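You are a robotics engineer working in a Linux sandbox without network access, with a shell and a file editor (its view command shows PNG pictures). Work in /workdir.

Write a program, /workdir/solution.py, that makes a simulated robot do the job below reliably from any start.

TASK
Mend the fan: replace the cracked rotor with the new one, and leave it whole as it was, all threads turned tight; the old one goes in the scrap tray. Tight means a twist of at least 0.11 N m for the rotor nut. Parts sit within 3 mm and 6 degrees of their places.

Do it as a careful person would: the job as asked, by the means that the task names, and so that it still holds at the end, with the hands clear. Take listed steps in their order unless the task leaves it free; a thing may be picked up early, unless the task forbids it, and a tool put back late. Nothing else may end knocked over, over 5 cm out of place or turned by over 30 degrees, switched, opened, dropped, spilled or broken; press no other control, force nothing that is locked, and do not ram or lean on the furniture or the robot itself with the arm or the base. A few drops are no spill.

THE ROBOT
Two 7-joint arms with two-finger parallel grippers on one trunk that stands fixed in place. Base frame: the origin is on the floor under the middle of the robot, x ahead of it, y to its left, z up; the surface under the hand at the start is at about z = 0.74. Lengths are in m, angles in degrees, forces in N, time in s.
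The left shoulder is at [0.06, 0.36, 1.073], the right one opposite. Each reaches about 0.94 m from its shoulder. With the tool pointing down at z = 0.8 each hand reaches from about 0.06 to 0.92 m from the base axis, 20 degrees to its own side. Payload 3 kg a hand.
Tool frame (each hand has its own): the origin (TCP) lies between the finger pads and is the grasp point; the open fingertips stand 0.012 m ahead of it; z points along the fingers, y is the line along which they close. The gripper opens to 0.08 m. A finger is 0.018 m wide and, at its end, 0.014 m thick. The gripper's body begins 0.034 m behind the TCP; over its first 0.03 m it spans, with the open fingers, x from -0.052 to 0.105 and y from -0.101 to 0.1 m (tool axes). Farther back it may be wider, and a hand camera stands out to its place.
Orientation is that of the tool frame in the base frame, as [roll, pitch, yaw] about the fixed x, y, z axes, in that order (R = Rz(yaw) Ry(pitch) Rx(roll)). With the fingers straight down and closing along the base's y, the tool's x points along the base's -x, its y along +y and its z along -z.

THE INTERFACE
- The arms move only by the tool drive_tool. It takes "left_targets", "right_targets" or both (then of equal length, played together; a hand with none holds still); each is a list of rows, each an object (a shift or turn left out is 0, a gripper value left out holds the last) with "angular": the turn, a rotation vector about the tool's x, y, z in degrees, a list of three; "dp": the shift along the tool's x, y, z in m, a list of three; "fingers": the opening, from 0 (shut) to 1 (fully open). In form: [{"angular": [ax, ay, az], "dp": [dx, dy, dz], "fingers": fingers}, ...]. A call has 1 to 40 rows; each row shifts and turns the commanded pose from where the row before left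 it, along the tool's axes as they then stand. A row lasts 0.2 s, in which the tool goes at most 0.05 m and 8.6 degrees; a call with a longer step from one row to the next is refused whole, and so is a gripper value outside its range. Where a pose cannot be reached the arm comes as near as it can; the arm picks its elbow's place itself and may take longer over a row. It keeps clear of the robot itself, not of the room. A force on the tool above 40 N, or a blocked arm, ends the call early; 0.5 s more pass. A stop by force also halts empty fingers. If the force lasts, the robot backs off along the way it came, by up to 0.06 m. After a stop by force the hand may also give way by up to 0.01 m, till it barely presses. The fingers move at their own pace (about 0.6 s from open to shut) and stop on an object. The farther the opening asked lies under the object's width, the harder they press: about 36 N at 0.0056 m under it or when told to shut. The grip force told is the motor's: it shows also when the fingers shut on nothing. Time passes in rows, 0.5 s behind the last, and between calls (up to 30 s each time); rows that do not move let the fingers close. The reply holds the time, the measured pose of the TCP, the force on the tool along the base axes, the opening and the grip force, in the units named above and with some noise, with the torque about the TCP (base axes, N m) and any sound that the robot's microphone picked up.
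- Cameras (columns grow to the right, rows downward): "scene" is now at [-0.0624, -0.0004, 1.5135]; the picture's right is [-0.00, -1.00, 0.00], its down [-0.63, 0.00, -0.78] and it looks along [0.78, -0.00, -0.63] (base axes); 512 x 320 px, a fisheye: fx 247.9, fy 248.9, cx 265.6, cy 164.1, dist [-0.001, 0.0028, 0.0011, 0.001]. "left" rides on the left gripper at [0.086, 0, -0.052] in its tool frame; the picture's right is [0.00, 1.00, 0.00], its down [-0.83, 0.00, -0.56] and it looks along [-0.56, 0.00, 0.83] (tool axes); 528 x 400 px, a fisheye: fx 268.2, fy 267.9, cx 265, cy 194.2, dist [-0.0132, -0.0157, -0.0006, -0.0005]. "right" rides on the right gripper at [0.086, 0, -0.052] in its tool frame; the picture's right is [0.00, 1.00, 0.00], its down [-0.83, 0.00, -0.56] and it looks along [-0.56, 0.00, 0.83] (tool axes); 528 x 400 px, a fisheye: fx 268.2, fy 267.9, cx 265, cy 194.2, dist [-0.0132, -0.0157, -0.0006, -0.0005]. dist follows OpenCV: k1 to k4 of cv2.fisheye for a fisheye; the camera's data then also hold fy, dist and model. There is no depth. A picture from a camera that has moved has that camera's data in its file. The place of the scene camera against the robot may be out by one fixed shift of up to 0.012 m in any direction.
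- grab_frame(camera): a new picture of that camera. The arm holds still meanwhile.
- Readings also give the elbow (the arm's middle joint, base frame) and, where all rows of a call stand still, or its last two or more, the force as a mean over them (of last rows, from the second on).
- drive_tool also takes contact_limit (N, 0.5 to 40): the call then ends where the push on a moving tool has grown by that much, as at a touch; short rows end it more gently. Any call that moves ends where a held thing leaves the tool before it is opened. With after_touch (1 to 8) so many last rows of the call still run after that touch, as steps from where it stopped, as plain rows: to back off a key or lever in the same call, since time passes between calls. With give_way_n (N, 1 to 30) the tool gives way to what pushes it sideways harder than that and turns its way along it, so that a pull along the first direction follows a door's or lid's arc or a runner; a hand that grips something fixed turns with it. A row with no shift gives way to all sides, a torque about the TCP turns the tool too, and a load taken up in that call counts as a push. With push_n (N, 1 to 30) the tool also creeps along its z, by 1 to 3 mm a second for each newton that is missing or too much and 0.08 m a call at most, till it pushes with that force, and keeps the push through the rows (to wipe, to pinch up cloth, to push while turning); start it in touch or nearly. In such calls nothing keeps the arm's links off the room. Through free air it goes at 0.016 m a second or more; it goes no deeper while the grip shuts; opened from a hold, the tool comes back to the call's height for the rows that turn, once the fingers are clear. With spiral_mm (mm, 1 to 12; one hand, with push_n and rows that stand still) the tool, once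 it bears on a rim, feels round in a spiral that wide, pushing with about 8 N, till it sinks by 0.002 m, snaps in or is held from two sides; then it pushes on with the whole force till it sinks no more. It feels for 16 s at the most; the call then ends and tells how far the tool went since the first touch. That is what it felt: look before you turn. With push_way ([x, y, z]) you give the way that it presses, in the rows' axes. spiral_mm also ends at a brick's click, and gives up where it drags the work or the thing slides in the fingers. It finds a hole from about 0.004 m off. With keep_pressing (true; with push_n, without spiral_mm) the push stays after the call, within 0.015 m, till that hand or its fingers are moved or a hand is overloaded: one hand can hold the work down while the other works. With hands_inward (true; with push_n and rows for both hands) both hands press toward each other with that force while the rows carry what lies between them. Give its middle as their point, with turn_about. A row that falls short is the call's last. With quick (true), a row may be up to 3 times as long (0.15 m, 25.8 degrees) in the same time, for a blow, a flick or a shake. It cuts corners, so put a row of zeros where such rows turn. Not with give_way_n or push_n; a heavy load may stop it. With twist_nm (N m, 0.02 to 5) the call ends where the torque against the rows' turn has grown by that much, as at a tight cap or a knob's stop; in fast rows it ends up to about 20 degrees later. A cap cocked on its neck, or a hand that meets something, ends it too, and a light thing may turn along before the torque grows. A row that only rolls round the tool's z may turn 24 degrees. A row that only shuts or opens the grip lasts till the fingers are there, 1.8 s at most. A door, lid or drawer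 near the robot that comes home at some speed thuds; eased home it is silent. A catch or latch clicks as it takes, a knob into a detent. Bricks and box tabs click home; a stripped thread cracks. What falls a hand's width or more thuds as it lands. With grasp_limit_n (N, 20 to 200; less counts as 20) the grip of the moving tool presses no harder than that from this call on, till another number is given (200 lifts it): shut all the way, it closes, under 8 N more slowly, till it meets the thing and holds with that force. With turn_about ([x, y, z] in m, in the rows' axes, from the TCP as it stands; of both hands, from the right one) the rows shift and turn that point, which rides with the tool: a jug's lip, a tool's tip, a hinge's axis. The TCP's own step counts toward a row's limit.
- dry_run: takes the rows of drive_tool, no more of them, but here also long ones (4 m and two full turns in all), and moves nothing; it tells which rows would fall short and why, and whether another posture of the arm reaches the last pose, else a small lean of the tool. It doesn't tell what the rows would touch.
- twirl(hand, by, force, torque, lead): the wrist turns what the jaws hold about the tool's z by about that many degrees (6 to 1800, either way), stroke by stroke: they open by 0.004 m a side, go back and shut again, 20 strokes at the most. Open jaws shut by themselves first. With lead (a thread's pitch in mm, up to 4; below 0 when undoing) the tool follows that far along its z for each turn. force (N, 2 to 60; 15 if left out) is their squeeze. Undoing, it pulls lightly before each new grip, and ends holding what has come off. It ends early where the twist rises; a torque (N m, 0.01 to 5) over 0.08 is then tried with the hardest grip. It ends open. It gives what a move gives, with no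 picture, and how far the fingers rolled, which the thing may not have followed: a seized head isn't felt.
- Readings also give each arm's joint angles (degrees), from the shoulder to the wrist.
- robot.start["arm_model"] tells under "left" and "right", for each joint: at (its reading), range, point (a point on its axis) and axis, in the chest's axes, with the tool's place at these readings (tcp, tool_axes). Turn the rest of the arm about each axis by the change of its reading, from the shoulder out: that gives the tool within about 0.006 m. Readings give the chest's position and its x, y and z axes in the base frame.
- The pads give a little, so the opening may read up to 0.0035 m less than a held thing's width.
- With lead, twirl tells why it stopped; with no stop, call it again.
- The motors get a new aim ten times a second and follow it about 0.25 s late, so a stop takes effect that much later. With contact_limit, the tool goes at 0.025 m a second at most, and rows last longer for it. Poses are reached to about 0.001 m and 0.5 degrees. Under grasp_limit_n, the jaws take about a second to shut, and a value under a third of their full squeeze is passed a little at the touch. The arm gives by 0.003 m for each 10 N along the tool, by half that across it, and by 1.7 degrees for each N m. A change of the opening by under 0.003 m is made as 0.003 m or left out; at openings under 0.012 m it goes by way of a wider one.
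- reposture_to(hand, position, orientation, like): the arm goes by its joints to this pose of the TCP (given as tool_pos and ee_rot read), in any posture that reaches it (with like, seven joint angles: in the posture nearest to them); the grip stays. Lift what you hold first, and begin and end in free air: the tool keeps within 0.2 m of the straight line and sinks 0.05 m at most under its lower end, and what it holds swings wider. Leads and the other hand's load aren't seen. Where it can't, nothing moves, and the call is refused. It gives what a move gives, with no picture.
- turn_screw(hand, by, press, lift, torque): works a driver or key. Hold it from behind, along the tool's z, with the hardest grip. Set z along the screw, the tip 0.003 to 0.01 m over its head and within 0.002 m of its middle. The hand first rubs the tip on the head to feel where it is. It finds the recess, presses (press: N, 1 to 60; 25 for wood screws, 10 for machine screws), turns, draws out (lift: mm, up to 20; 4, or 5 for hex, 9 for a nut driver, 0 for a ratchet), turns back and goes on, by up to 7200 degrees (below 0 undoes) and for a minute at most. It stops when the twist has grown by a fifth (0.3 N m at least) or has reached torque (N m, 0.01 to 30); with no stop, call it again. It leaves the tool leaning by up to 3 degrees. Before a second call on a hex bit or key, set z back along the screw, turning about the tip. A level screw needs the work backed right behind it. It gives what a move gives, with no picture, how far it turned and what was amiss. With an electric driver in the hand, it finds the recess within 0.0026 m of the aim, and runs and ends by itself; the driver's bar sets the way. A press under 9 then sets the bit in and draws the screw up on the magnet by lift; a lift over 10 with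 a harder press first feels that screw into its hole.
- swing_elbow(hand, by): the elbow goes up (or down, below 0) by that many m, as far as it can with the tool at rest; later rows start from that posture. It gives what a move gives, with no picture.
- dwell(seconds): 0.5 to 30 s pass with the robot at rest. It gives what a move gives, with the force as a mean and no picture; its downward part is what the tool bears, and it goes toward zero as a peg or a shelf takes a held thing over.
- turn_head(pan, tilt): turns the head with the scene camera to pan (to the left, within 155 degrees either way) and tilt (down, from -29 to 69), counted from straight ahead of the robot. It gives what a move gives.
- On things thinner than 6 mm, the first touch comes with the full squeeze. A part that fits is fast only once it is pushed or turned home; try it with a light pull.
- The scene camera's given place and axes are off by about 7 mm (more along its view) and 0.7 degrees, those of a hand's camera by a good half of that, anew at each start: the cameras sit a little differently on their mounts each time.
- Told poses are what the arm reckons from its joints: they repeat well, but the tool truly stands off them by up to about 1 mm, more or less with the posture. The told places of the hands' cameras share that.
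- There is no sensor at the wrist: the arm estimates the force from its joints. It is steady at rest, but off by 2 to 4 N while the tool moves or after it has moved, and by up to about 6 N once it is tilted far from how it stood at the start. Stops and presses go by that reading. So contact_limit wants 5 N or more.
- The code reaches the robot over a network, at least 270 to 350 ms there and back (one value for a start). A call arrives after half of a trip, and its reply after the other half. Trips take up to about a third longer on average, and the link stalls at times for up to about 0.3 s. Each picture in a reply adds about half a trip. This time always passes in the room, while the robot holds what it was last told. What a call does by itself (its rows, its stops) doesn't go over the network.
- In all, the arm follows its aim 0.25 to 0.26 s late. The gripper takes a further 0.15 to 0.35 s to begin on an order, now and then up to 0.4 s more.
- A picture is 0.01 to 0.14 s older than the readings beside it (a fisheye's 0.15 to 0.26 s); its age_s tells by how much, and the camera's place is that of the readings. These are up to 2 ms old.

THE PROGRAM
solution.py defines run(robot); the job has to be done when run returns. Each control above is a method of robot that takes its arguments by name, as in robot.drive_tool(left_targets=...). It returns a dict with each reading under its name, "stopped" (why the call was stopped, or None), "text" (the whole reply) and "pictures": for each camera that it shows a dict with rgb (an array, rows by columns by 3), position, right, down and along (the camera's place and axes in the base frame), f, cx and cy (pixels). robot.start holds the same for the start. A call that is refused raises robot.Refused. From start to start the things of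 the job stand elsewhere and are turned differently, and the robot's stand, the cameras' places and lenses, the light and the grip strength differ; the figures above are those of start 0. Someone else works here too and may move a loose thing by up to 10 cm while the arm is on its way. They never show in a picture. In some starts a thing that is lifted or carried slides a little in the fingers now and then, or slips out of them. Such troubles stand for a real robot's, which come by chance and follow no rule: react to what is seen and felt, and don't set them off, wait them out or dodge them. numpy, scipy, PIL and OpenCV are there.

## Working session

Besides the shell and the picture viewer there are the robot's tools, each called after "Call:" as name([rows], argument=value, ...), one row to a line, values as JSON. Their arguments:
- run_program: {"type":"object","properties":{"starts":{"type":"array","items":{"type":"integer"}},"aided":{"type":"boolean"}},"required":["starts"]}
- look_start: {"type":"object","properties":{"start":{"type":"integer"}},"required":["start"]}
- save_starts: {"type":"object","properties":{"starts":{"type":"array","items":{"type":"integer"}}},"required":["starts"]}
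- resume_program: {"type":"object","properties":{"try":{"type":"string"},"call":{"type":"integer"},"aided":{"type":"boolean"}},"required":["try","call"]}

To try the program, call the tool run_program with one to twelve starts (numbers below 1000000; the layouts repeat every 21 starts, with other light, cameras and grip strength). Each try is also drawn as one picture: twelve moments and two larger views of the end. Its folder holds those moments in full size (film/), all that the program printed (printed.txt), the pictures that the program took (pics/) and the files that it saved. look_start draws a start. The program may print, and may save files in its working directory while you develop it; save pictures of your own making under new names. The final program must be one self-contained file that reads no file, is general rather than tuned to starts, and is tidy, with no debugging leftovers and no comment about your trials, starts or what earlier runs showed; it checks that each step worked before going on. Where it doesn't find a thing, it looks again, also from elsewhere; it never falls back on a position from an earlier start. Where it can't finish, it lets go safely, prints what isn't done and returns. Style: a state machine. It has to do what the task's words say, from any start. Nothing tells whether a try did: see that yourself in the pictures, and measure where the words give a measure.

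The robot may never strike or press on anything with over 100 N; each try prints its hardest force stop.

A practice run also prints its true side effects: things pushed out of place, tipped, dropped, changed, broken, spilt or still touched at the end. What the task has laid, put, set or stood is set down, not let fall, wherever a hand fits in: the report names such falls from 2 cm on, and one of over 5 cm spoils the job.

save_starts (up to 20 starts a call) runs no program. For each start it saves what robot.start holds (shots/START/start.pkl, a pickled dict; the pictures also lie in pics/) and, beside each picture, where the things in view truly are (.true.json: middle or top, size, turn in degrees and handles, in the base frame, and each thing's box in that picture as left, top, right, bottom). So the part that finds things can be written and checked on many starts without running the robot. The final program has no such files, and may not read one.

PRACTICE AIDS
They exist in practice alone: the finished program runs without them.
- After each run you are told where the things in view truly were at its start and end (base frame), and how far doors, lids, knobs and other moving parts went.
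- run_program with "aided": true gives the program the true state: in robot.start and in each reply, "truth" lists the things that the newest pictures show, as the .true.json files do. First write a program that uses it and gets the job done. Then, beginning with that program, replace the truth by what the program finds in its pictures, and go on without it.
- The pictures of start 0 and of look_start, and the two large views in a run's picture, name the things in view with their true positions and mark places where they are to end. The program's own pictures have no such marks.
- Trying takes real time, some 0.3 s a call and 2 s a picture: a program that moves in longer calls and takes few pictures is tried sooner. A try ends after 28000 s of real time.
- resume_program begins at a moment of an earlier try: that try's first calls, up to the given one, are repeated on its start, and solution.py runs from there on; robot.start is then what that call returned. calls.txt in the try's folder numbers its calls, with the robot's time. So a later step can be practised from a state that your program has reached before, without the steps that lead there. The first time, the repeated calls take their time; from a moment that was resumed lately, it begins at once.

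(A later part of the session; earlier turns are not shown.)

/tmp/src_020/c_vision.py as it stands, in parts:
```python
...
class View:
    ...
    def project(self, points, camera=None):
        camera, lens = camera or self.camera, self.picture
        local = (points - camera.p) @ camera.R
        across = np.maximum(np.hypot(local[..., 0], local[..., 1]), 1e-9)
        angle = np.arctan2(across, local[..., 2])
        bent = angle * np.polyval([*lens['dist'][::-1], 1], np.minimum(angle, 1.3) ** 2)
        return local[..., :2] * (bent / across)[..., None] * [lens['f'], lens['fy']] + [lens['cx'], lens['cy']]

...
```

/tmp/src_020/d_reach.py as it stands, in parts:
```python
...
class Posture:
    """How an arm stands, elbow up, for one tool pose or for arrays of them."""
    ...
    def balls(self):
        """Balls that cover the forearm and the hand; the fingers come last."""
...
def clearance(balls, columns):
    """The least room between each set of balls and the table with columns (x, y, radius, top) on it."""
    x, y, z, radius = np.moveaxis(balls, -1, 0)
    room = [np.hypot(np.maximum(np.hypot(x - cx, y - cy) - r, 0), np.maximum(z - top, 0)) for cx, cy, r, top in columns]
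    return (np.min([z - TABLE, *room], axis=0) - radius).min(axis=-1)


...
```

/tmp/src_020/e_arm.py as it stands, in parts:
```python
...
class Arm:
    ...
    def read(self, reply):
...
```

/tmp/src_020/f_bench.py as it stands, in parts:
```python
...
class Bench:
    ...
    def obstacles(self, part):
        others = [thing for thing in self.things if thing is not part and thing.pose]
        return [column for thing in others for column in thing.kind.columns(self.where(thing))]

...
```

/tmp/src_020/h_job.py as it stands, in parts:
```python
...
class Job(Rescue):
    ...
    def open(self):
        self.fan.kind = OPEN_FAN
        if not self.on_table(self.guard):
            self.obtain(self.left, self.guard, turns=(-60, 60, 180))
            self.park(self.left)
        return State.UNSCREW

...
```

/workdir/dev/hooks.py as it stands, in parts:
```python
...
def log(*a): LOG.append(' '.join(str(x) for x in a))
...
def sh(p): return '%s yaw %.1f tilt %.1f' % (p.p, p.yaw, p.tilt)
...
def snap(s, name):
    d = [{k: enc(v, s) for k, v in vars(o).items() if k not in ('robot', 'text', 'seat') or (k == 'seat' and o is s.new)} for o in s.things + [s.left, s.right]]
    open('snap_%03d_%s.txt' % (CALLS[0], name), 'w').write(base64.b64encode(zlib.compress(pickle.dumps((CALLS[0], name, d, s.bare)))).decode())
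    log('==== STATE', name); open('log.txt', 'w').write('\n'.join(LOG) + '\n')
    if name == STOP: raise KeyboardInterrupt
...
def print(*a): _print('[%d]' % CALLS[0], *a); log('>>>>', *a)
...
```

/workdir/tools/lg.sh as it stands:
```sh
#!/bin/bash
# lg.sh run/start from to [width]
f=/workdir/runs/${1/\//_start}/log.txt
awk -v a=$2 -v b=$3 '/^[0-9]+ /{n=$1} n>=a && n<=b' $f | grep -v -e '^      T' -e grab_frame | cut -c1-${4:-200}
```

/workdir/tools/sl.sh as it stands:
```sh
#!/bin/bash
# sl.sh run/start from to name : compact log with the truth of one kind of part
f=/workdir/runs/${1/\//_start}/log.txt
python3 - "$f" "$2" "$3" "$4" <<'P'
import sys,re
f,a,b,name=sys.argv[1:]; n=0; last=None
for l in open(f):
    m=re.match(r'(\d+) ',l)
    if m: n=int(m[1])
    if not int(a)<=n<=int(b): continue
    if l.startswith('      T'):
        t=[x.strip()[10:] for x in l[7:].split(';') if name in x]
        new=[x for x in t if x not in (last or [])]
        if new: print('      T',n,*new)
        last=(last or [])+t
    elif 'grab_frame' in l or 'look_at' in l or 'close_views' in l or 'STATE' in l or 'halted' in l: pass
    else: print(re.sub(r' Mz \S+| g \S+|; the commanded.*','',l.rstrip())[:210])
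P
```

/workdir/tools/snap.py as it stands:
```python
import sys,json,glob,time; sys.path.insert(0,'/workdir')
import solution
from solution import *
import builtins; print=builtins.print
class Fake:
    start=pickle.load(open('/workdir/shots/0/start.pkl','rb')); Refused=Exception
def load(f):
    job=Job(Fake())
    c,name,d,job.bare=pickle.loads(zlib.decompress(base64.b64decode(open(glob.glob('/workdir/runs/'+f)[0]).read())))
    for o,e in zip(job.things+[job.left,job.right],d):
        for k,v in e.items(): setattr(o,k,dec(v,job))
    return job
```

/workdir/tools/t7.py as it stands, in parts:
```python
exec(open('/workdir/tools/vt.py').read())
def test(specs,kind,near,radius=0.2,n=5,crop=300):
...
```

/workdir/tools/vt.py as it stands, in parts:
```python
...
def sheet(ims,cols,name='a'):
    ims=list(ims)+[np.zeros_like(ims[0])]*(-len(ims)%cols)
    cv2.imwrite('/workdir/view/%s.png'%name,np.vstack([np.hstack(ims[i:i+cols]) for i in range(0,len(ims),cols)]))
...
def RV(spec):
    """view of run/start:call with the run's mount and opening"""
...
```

```bash
cd /workdir; cat > /tmp/a.py <<'E'
exec(open('/workdir/tools/vt.py').read())
def crop(spec,p,r=30,S=200):
    v=RV(spec); uv=v.project(np.array([p]))[0]
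    im=cv2.resize(cv2.getRectSubPix(v.picture['rgb'][:,:,::-1].copy(),(2*r,2*r),tuple(uv)),(S,S),interpolation=cv2.INTER_CUBIC); cv2.putText(im,spec,(2,12),0,0.4,(0,255,255)); return im
def calls(run,a,b):
    return [l.split()[0] for l in open('/workdir/runs/%s/log.txt'%run.replace('/','_start')) if 'grab_frame' in l and a<=int(l.split()[0])<=b][-4:]
ims=[]
for run,b,p in (('020/32',298,(0.664,0.268,0.748)),('020/32',342,(0.711,0.395,0.748)),('020/32',379,(0.699,0.408,0.749)),('020/32',410,(0.658,0.438,0.748)),('020/32',477,(0.715,0.39,0.748)),('020/32',515,(0.699,0.413,0.749)),('020/36',351,(0.713,0.503,0.749)),('020/36',379,(0.724,0.446,0.748))):
    ims+=[crop(run+':'+c,p,S=170) for c in calls(run,0,b)]
sheet(ims,8)
E
python3 /tmp/a.py; ls runs/020_start32/pics | wc -l; grep -e '^441 ' -e '^440 ' -e '^460 ' runs/020_start32/calls.txt | cut -c1-300
```

```text
348
440 1436.3 s drive_tool
441 1439.9 s drive_tool
460 1500.4 s drive_tool
```

View /workdir/view/a.png

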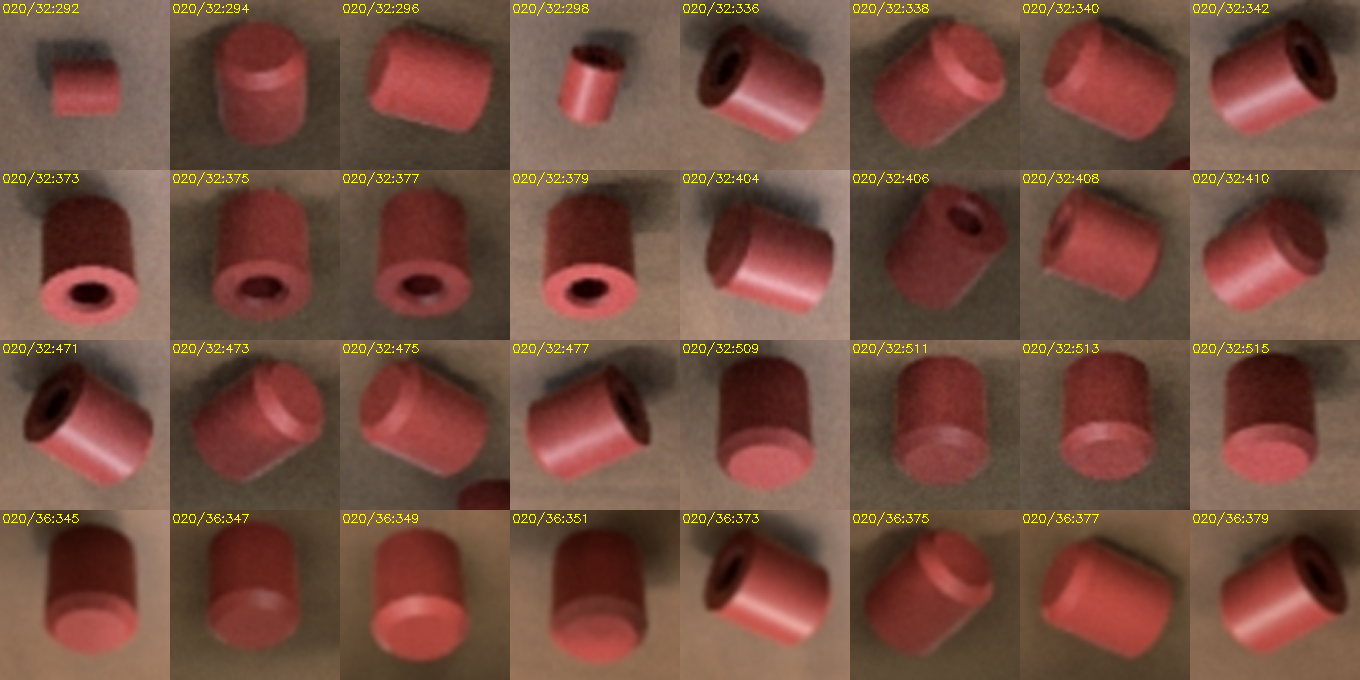

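```bash
cd /workdir; tools/sl.sh 020/32 425 470 'desk fan' | grep '  T'; tools/lg.sh 020/32 459 461 260; ls runs/020_start32/film; cat > /tmp/a.py <<'E'
exec(open('/workdir/tools/snap.py').read())
j=load('020_start32/snap_442*')
print(sh(j.fan.pose))
for p,e in (([0.7168,0.3888,0.7641],[180.0,-29.7,127.3]),([0.713,0.3941,0.7556],[-180.0,-29.4,130.3]),([0.7148,0.39,0.773],[-179.9,-34.2,118.3])):
    P=Posture('left',np.array(p),Rotation.from_euler('xyz',e,degrees=True).as_matrix()); b=P.balls()
    print(P.wrist,P.forearm,P.hinge,P.twist,P.bend,P.span); print((clearance(b[:,None],j.obstacles(j.clips[0]))*1000).round()[:11])
E
python3 /tmp/a.py
```

```text
      T 425 0.748,0.151,0.816] -94.0 0
459 1497.7 L stand_up.travel.move [0.7148,0.39,0.7901] [-179.9,-34.2,118.3] [-1.9,-0.2,-1.5] Mz -0.41 o 0.0268 g 0.0 
460 1500.4 L recover.stand_up.feel [0.7183,0.3892,0.7823] [179.3,-33.6,118.8] [-0.9,-0.5,-2.5] Mz -0.32 o 0.0268 g 0.1 the left forearm leant on something, up to 46 N | hardest press of base, trunk or arm so far: 45 N | stopped in row 10 (left hand): the arm w
461 1502.0 R stand_up.feel.halted [0.5021,-0.4213,1.0415] [-179.9,-0.2,-179.5] [3.7,1.7,0.5] Mz -0.15 o 0.0491 g 0.0 the left forearm leant on something, up to 14 N | hardest press of base, trunk or arm so far: 45 N
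>>>> While trying to press the clips home: the left arm stopped: stopped in row 10 (left hand): the arm was blocked (forearm on something outside); the commanded pose is now the measured one.
00_0s.png
01_47s.png
02_85s.png
03_141s.png
04_204s.png
05_288s.png
06_558s.png
07_833s.png
08_1092s.png
09_1361s.png
10_1592s.png
11_1822s.pngTraceback (most recent call last):
  File "/tmp/a.py", line 2, in <module>
    j=load('020_start32/snap_442*')
  File "<string>", line 9, in load
IndexError: list index out of range
```

View /workdir/runs/020_start32/film.png

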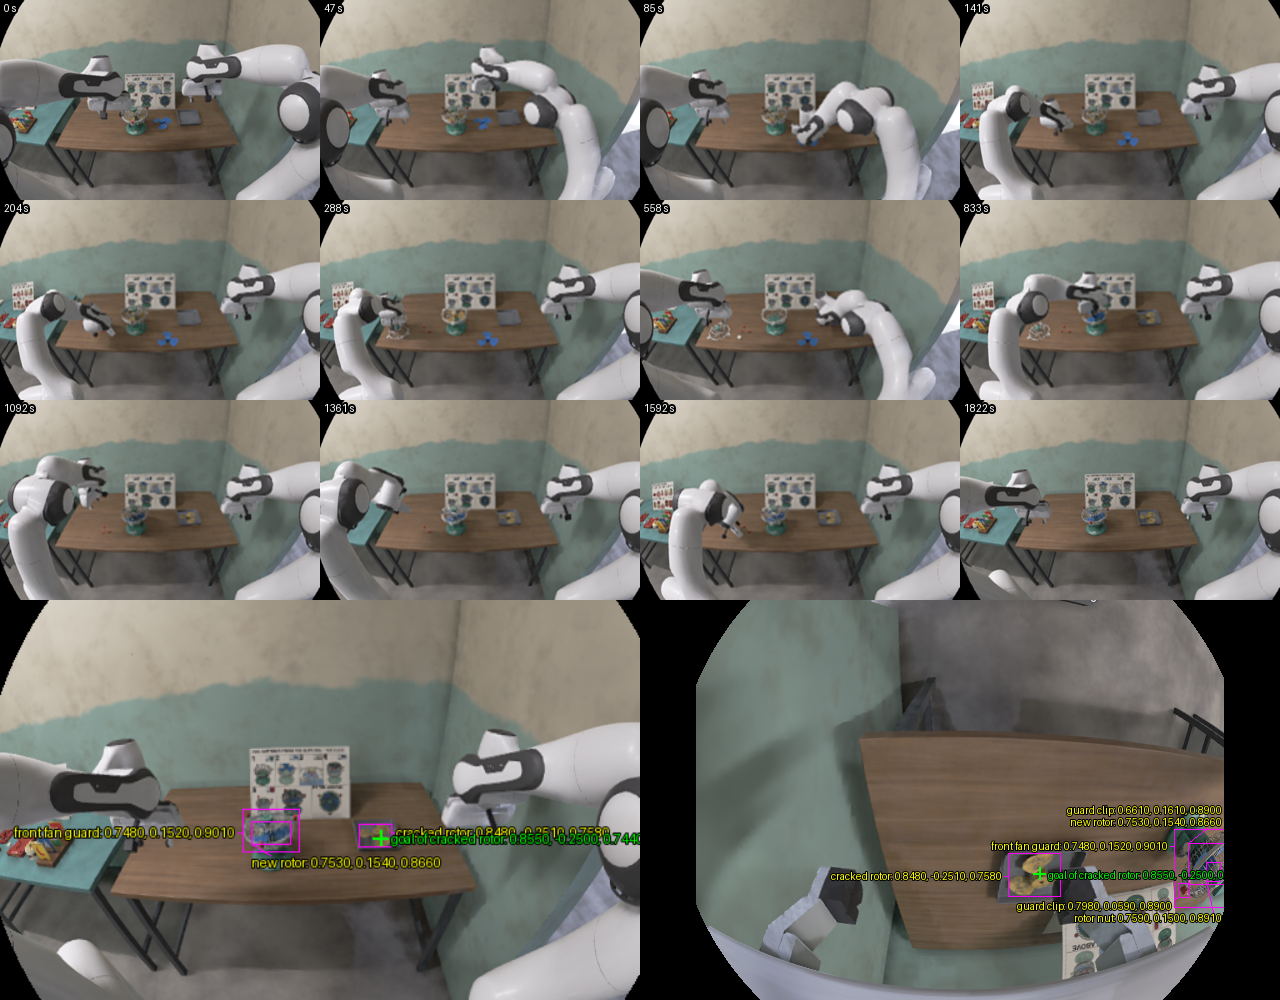

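```bash
cd /workdir; ls runs/020_start32/snap* | tail -3; sed -i 's/snap_442\*/snap_2*CLIP*/' /tmp/a.py; python3 /tmp/a.py; python3 - <<'E'
import cv2,numpy as np
a=[cv2.imread('/workdir/runs/020_start32/film/%s.png'%n) for n in ('00_0s','07_833s')]
print(a[0].shape); cv2.imwrite('/workdir/view/a.png',np.vstack([cv2.resize(x[20:220],None,fx=2,fy=2,interpolation=cv2.INTER_CUBIC) for x in a]))
E
grep -h -c 'leant' runs/020*/log.txt | tr '\n' ' '
```

```text
runs/020_start32/snap_254_CLIP.txt
runs/020_start32/snap_515_CLIP.txt
runs/020_start32/snap_593_SCRAP.txt
[0.7589 0.1517 0.74  ] yaw -4.3 tilt 0.0
[0.7001 0.3244 0.979 ] [-0.7213  0.0401  0.6915] [-0.3306 -0.8972 -0.2928] 23.913422697369366 68.38798699699602 0.6479421599830552
[ 66. 101. 140. 182. 226. 271.  15.  58. 104. 149.  46.]
[0.6998 0.3324 0.9715] [-0.7145  0.0309  0.6989] [-0.3107 -0.9091 -0.2775] 22.827652484891523 68.2529365620558 0.6483758604901302
[ 69. 101. 139. 180. 224. 268.  15.  56. 101. 147.  37.]
[0.6938 0.3094 0.982 ] [-0.7115  0.0568  0.7004] [-0.4213 -0.8321 -0.3606] 30.342546028431112 68.8669003192328 0.6423067028252212
[ 59.  96. 138. 181. 227. 273.  15.  60. 107. 150.  52.]
(400, 640, 3)
0 0 0 4 0 0 0 0 0 0 0 0 
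```

View /workdir/view/a.png

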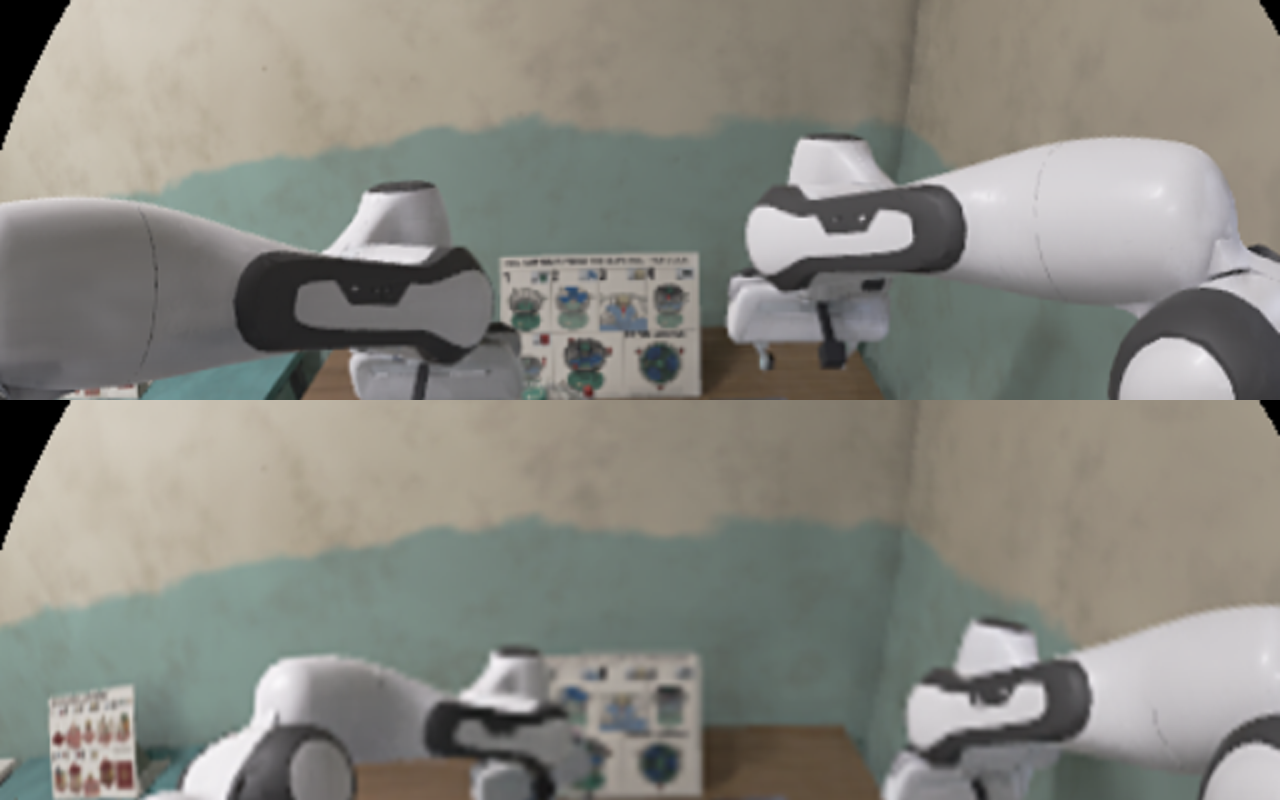

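```bash
cd /workdir; tools/sl.sh 020/22 236 268 clip | cut -c1-175; grep -c -e '\.seek' runs/020*/log.txt | tr '\n' ' ' | sed 's/runs.020_start//g; s/.log.txt//g'; echo; for f in runs/020*/log.txt; do grep -B1 'heard: snap' $f | grep -v -e '^--' | awk '{split($7,a,","); printf "%s%s ", a[3], ($0~/snap/)?substr($4,1,9)"|":""}' ; echo; done
```

```text
236 844.2 L obtain.pick.move [0.7201,0.3505,0.781] [179.9,-12.1,-179.9] [2.3,-1.9,-2.8] o 0.015
237 852.2 L thread_on.travel.move [0.8109,0.0159,0.9446] [179.8,-12.1,-41.4] [1.3,-2.3,-0.4] o 0.015
      T 238 [0.81,0.016,0.932] -87.0 0 [0.722,0.411,0.749] 30.0 0
      hold clip [-4.9 -0.2 20.4] d [-0.  -0.2 -0.5] [-0.1  0.1 -0.2] [0.8106 0.0163 0.9236] yaw 138.3 tilt 0.3 q 0.55
239 854.6 L thread_on.settle.feel [0.8111,0.0156,0.9182] [179.8,-12.1,-41.9] [0.6,-2.9,-0.2] o 0.015
240 857.3 L thread_on.sink.feel [0.811,0.0153,0.9031] [179.8,-12.1,-41.9] [1.4,-3.1,0.1] o 0.015 TOUCH
241 858.7 L clip.release.jaws [0.811,0.0153,0.9031] [179.7,-12.1,-41.9] [1.0,-3.2,-0.4] o 0.026
242 859.9 L clip.release.move [0.8113,0.0152,0.9327] [179.8,-12.1,-41.9] [0.9,-1.0,-1.4] o 0.026
243 861.9 L press_home.travel.move [0.8138,0.0124,0.9217] [-179.8,-11.8,-42.0] [2.2,-2.1,-0.3] o 0.0
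244 864.3 L press_home.bear_down.feel [0.8142,0.0125,0.9136] [-179.8,-11.8,-42.0] [0.6,-0.8,1.3] o 0.0 TOUCH
245 865.7 L press_home.bear_down.move [0.8139,0.0126,0.9135] [-179.8,-11.9,-42.0] [1.1,-1.0,6.3] o 0.0
246 867.3 L press_home.bear_down.move [0.8137,0.013,0.9132] [-179.7,-12.1,-42.0] [0.5,-2.0,12.5] o 0.0
247 868.7 L press_home.bear_down.move [0.8139,0.0126,0.9131] [-179.6,-12.2,-42.0] [-0.4,-0.8,17.4] o 0.0
248 870.1 L press_home.bear_down.move [0.8137,0.0125,0.9123] [-179.8,-12.4,-41.9] [-3.1,-0.9,21.7] o 0.0
249 871.7 L press_home.bear_down.move [0.8131,0.0123,0.9124] [-179.6,-12.7,-42.0] [1.3,-1.7,26.8] o 0.0
250 873.1 L press_home.bear_down.move [0.8132,0.0118,0.9122] [-179.6,-12.9,-42.0] [1.0,-3.3,30.3] o 0.0
251 874.3 L press_home.bear_down.move [0.8132,0.0113,0.9121] [-179.6,-13.0,-41.9] [0.6,-4.0,32.7] o 0.0
252 876.9 L clip.press_home.move [0.8136,0.0124,0.9238] [-180.0,-11.9,-41.9] [0.8,-1.0,-0.1] o 0.0
      T 254 [0.659,0.35,0.749] 79.0 0 [0.811,0.015,0.891] -83.0 0
      spot fan True [0.7609 0.1012 0.74  ] yaw 0.1 tilt 0.0 q 0.88
255 892.3 L reach_round.travel.move [0.8095,0.016,0.9411] [180.0,-9.8,-43.9] [1.2,-0.2,-1.1] o 0.0261
256 895.5 L pull_off.reach_round.feel [0.8101,0.0148,0.8956] [180.0,-9.8,-43.9] [1.1,-1.1,1.2] o 0.0261
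257 dry_run right every row is in reach
258 897.3 L pull_off.grasp.jaws [0.8105,0.0156,0.8967] [-180.0,-10.2,-43.9] [3.5,0.1,1.1] o 0.0151
259 903.7 R clip.pull_off.move [0.6376,0.1245,0.9378] [122.2,-66.8,33.3] [1.1,1.2,-0.8] o 0.0
260 905.5 R clip.pull_off.move [0.6851,0.1068,0.9374] [122.6,-66.9,33.2] [0.5,1.2,-0.2] o 0.0
261 908.6 R pull_off.bear_down.feel [0.6852,0.1085,0.9235] [122.8,-67.1,33.0] [0.2,0.7,2.2] o 0.0 TOUCH
262 910.5 R pull_off.bear_down.move [0.6852,0.1082,0.9212] [122.5,-67.6,33.3] [-1.8,0.8,11.4] o 0.0
263 912.5 R pull_off.bear_down.move [0.685,0.1084,0.9203] [122.0,-68.3,33.6] [-3.0,-1.0,23.6] o 0.0
264 913.7 R pull_off.bear_down.move [0.685,0.1084,0.9201] [121.8,-68.5,33.8] [-1.4,-0.7,26.9] o 0.0
265 917.1 L clip.pull_off.move [0.8101,0.0149,0.9087] [-180.0,-10.2,-43.9] [1.9,-1.1,-1.3] o 0.0151
266 919.1 R clip.pull_off.move [0.6842,0.1071,0.9332] [122.9,-67.0,32.9] [0.2,1.0,-0.5] o 0.0
267 925.9 R clip.pull_off.move [0.5019,-0.4211,1.0365] [179.6,-0.3,-179.6] [0.2,0.3,-0.9] o 0.0
>>>> While trying to press the clips home: a clip did not snap home.
268 934.3 L set_down.travel.move [0.7207,0.3495,0.7901] [179.9,-10.0,-179.4] [2.4,-1.9,-1.1] o 0.0151
22:1 23:1 29:2 32:3 34:1 36:1 39:3 4:1 41:3 5:1 6:0 7:1 
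16.1] 20.2]press_hom| 11.3] 15.5]press_hom| 14.1] 20.3]press_hom| 
10.7] 14.4]press_hom| 18.3] 20.2]press_hom| 14.5] 19.7]press_hom| 
10.7] 16.6]press_hom| 13.8] 17.7]press_hom| 15.1] 20.5]press_hom| 
13.5] 18.4]press_hom| 18.5] 21.3]press_hom| 6.7] 13.2]press_hom| 
11.2] 16.1]press_hom| 12.0] 15.9]press_hom| 6.8] 13.6]press_hom| 
20.1] 24.8]press_hom| 12.8] 17.4]press_hom| 19.8] 26.0]press_hom| 
18.7] 22.0]press_hom| 17.0] 21.6]press_hom| 15.1] 19.0]press_hom| 
18.6] 23.5]press_hom| 14.9] 20.3]press_hom| 7.7] 13.7]press_hom| 
14.1] 18.4]press_hom| 21.2] 22.7]press_hom| 9.5] 16.1]press_hom| 
15.3] 19.4]press_hom| 11.1] 16.4]press_hom| 12.4] 20.9]press_hom| 
11.3] 15.5]press_hom| 11.9] 16.3]press_hom| 15.2] 20.0]press_hom| 
14.5] 19.2]press_hom| 13.6] 18.8]press_hom| 8.2] 13.9]press_hom| 
```

```bash
cd /workdir && wc -l src/*.py && cat src/a_geometry.py src/b_shapes.py
```

```text
   86 src/a_geometry.py
  113 src/b_shapes.py
  264 src/c_vision.py
  173 src/d_reach.py
  169 src/e_arm.py
  300 src/f_bench.py
  100 src/g_rescue.py
  294 src/h_job.py
 1499 total
"""Mend the fan: take off clips, guard and nut, swap the rotor, and put it all back."""
import copy
import itertools
import math
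from dataclasses import dataclass
from enum import Enum

import cv2
import numpy as np
from scipy.spatial.distance import cdist
from scipy.spatial.transform import Rotation

# ---------------------------------------------------------------- geometry

UP = np.array([0.0, 0.0, 1.0])
TABLE = 0.74


def unit(v):
    return v / np.maximum(np.linalg.norm(v, axis=-1, keepdims=True), 1e-9)


def polar(radius, degrees, z=0.0):
    return np.array([radius * math.cos(math.radians(degrees)), radius * math.sin(math.radians(degrees)), z])


def bearing(v):
    return math.degrees(math.atan2(v[1], v[0]))


def wrap(degrees, period=360.0):
    return (degrees + period / 2) % period - period / 2


def rotation(vector):
    """The matrix of a rotation vector given in degrees."""
    return cv2.Rodrigues(np.radians(np.asarray(vector, float)))[0]


def spin(degrees):
    return rotation(UP * degrees)


def apart(a, b):
    """The level distance between two points."""
    return math.hypot(a[0] - b[0], a[1] - b[1])


class Pose:
    """A position p and a rotation matrix R."""

    def __init__(self, p=(0.0, 0.0, 0.0), R=np.eye(3)):
        self.p, self.R = np.array(p, float), R

    def __matmul__(self, other):
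        return Pose(self(other.p), self.R @ other.R)

    def __call__(self, points):
        return np.asarray(points) @ self.R.T + self.p

    def __add__(self, shift):
        return Pose(self.p + shift, self.R)

    def inverse(self):
        return Pose(-self.p @ self.R, self.R.T)

    def at(self, z):
        return Pose([self.p[0], self.p[1], z], self.R)

    def nudged(self, step):
        """Shifted by step[:3] and turned about its own origin by step[3:]."""
        return Pose(self.p + step[:3], rotation(step[3:]) @ self.R)

    @property
    def yaw(self):
        return bearing([self.R[0, 0] + self.R[1, 1], self.R[1, 0] - self.R[0, 1]])

    @property
    def tilt(self):
        return math.degrees(math.acos(np.clip(self.R[2, 2], -1, 1)))


def upright(point, z, yaw=0.0):
    return Pose([point[0], point[1], z], spin(yaw))


# ---------------------------------------------------------------- the parts

def ring(radius, z, count=36):
    return np.array([polar(radius, a, z) for a in np.linspace(0, 360, count, endpoint=False)])


def lathe(*profile, count=36):
    """Points of a round body with the given (radius, height) profile."""
    return np.vstack([ring(radius, z, count) for radius, z in profile])


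def square(half, z, corner=0.0):
    """Points round a square with rounded corners."""
    side = [(half, y, z) for y in np.linspace(corner - half, half - corner, 7)]
    side.append(polar((half - corner) * 2 ** 0.5 + corner, 45, z))
    return np.vstack([np.array(side) @ spin(a).T for a in (0, 90, 180, 270)])


def threefold(points):
    return [np.asarray(points) @ spin(a).T for a in (0, 120, 240)]


@dataclass(eq=False)
class Kind:
    """What is known of a kind of thing, in a frame at the middle of its underside."""
    shape: list           # convex pieces (tint, points); a piece with no tint only hides grey ones
    marks: list           # (tint, level points, weight): where that tint is, or is not, seen from above
    bulk: list            # columns (x, y, radius, top) that a hand keeps clear of
    period: float = 0.0   # the turn after which it looks the same; 0 if round
    grip: float = 0.0     # the height of the TCP in an upright grip
    width: float = 0.0    # the opening that holds it

    @property
    def hull(self):
        return np.vstack([points for _, points in self.shape])

    @property
    def radius(self):
        return max(math.hypot(x, y) + radius for x, y, radius, _ in self.bulk)

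    @property
    def small(self):
        return self.radius < 0.02

    def columns(self, pose):
        return [(*pose((x, y, 0))[:2], radius, pose.p[2] + top) for x, y, radius, top in self.bulk]


ROTOR_SEAT, GUARD_SEAT, NUT_SEAT, CLIP_SEAT, SHAFT_TOP, STUD_TOP = 0.112, 0.137, 0.140, 0.141, 0.151, 0.155
CLIP_HEIGHT, TRAY_FLOOR = 0.0177, TABLE + 0.004
THREAD_PITCH_MM = 1.25
STUDS = [polar(0.0988, a) for a in (180, 60, -60)]
FINGER = [(0.0135, -0.001, 0.015), (-0.012, -0.001, 0.017), (-0.034, 0.008, 0.036)]
BLADE = np.array([(16.5, -10, 3.6), (35.4, -27.7, 2.4), (47, -33.7, 3), (59.2, -31, 4.7), (69.3, -16.1, 7.3),
                  (71.1, 0, 9.7), (69.3, 16.1, 12), (59.2, 31, 14.5), (47, 33.7, 16), (35.4, 27.7, 16.3),
                  (17.3, 10.2, 15.1)]) / 1000


def rim(low, high):
    """The grey ring, with its three lugs, where the guard meets the fan."""
    return ([('grey', lathe((0.088, low), (0.088, high), count=120))]
            + [('grey', lathe((0.0119, low + 0.0005), (0.0119, high)) + stud) for stud in STUDS])


def lug_marks(z):
    return [('grey', np.vstack([ring(0.008, z, 6) + stud for stud in STUDS]), 0.5), ('grey', ring(0.102, z, 18), -0.5)]


def lug_bulk(top):
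    return [(stud[0], stud[1], 0.012, top) for stud in STUDS]


def dome(z):
    return [('green', lathe((0.0209, z + 0.0332), (0.0209, z + 0.045), (0.019, z + 0.047))),
            (None, lathe((0.08, z + 0.006), (0.081, z + 0.024), (0.068, z + 0.032)))]


def dome_bulk(z):
    return [(0, 0, 0.088, z + 0.004), (0, 0, 0.082, z + 0.032), (0, 0, 0.05, z + 0.035), (0, 0, 0.021, z + 0.047)]


def knob_marks(z):
    return [('green', ring(0.012, z + 0.043, 8), 0.6), ('green', ring(0.04, z + 0.043, 12), -0.6)]


def rotor(tint):
    blades = np.vstack(threefold([(x, y, 0.01) for x, y in ((0.035, 0), (0.063, 0), (0.05, 0.024), (0.05, -0.024))]))
    around = np.vstack([ring(0.085, 0.01, 12), *threefold([polar(r, 60, 0.01) for r in (0.04, 0.05, 0.06, 0.07)])])
    return Kind([(tint, points) for points in [lathe((0.019, 0), (0.019, 0.028)), *threefold(BLADE)]],
                [(tint, blades, 1), (tint, around, -1)], [(0, 0, 0.072, 0.016), (0, 0, 0.019, 0.028)],
                period=120, grip=0.029, width=0.037)


OLD_ROTOR, NEW_ROTOR = rotor('ochre'), rotor('blue')
CLIP = Kind([('red', lathe((0.0079, 0), (0.0079, 0.016), (0.0063, CLIP_HEIGHT)))],
            [('red', ring(0.004, 0.009, 6), 1), ('red', ring(0.022, 0.009, 12), -1)],
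            [(0, 0, 0.008, 0.018)], grip=0.02, width=0.015)
NUT = Kind([('cream', lathe((0.0152, 0), (0.0152, 0.0156), (0.012, 0.0192), (0.006, 0.022)))],
           [('cream', ring(0.009, 0.014, 8), 1), ('cream', ring(0.03, 0.014, 12), -1)],
           [(0, 0, 0.015, 0.022)], grip=0.0155, width=0.029)
GUARD = Kind(rim(0, 0.004) + dome(0), knob_marks(0) + lug_marks(0.004),
             dome_bulk(0) + lug_bulk(0.004), period=120, grip=0.0485, width=0.041)
TRAY = Kind([('grey', np.vstack([square(0.083, 0, 0.011), square(0.083, 0.025, 0.011)]))],
            [('grey', square(0.072, 0.012), 1), ('grey', square(0.1, 0.012), -1)], [(0, 0, 0.112, 0.025)], period=90)
OPEN_FAN = Kind(rim(0.131, GUARD_SEAT),
                [('grey', ring(0.085, 0.136), 0.7), ('grey', ring(0.094, 0.136), -0.5), *lug_marks(0.136)],
                [(0, 0, 0.088, 0.09), (0, 0, 0.005, SHAFT_TOP), *lug_bulk(STUD_TOP),
                 *[(x, y, 0.004, top) for x, y, top in ring(0.085, GUARD_SEAT)]], period=120)
SHUT_FAN = Kind(rim(0.131, CLIP_SEAT) + dome(GUARD_SEAT),
                [*knob_marks(GUARD_SEAT), *lug_marks(CLIP_SEAT), ('red', np.array(STUDS) + UP * 0.15, 0.6)],
                dome_bulk(GUARD_SEAT) + lug_bulk(0.16), period=120)
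```

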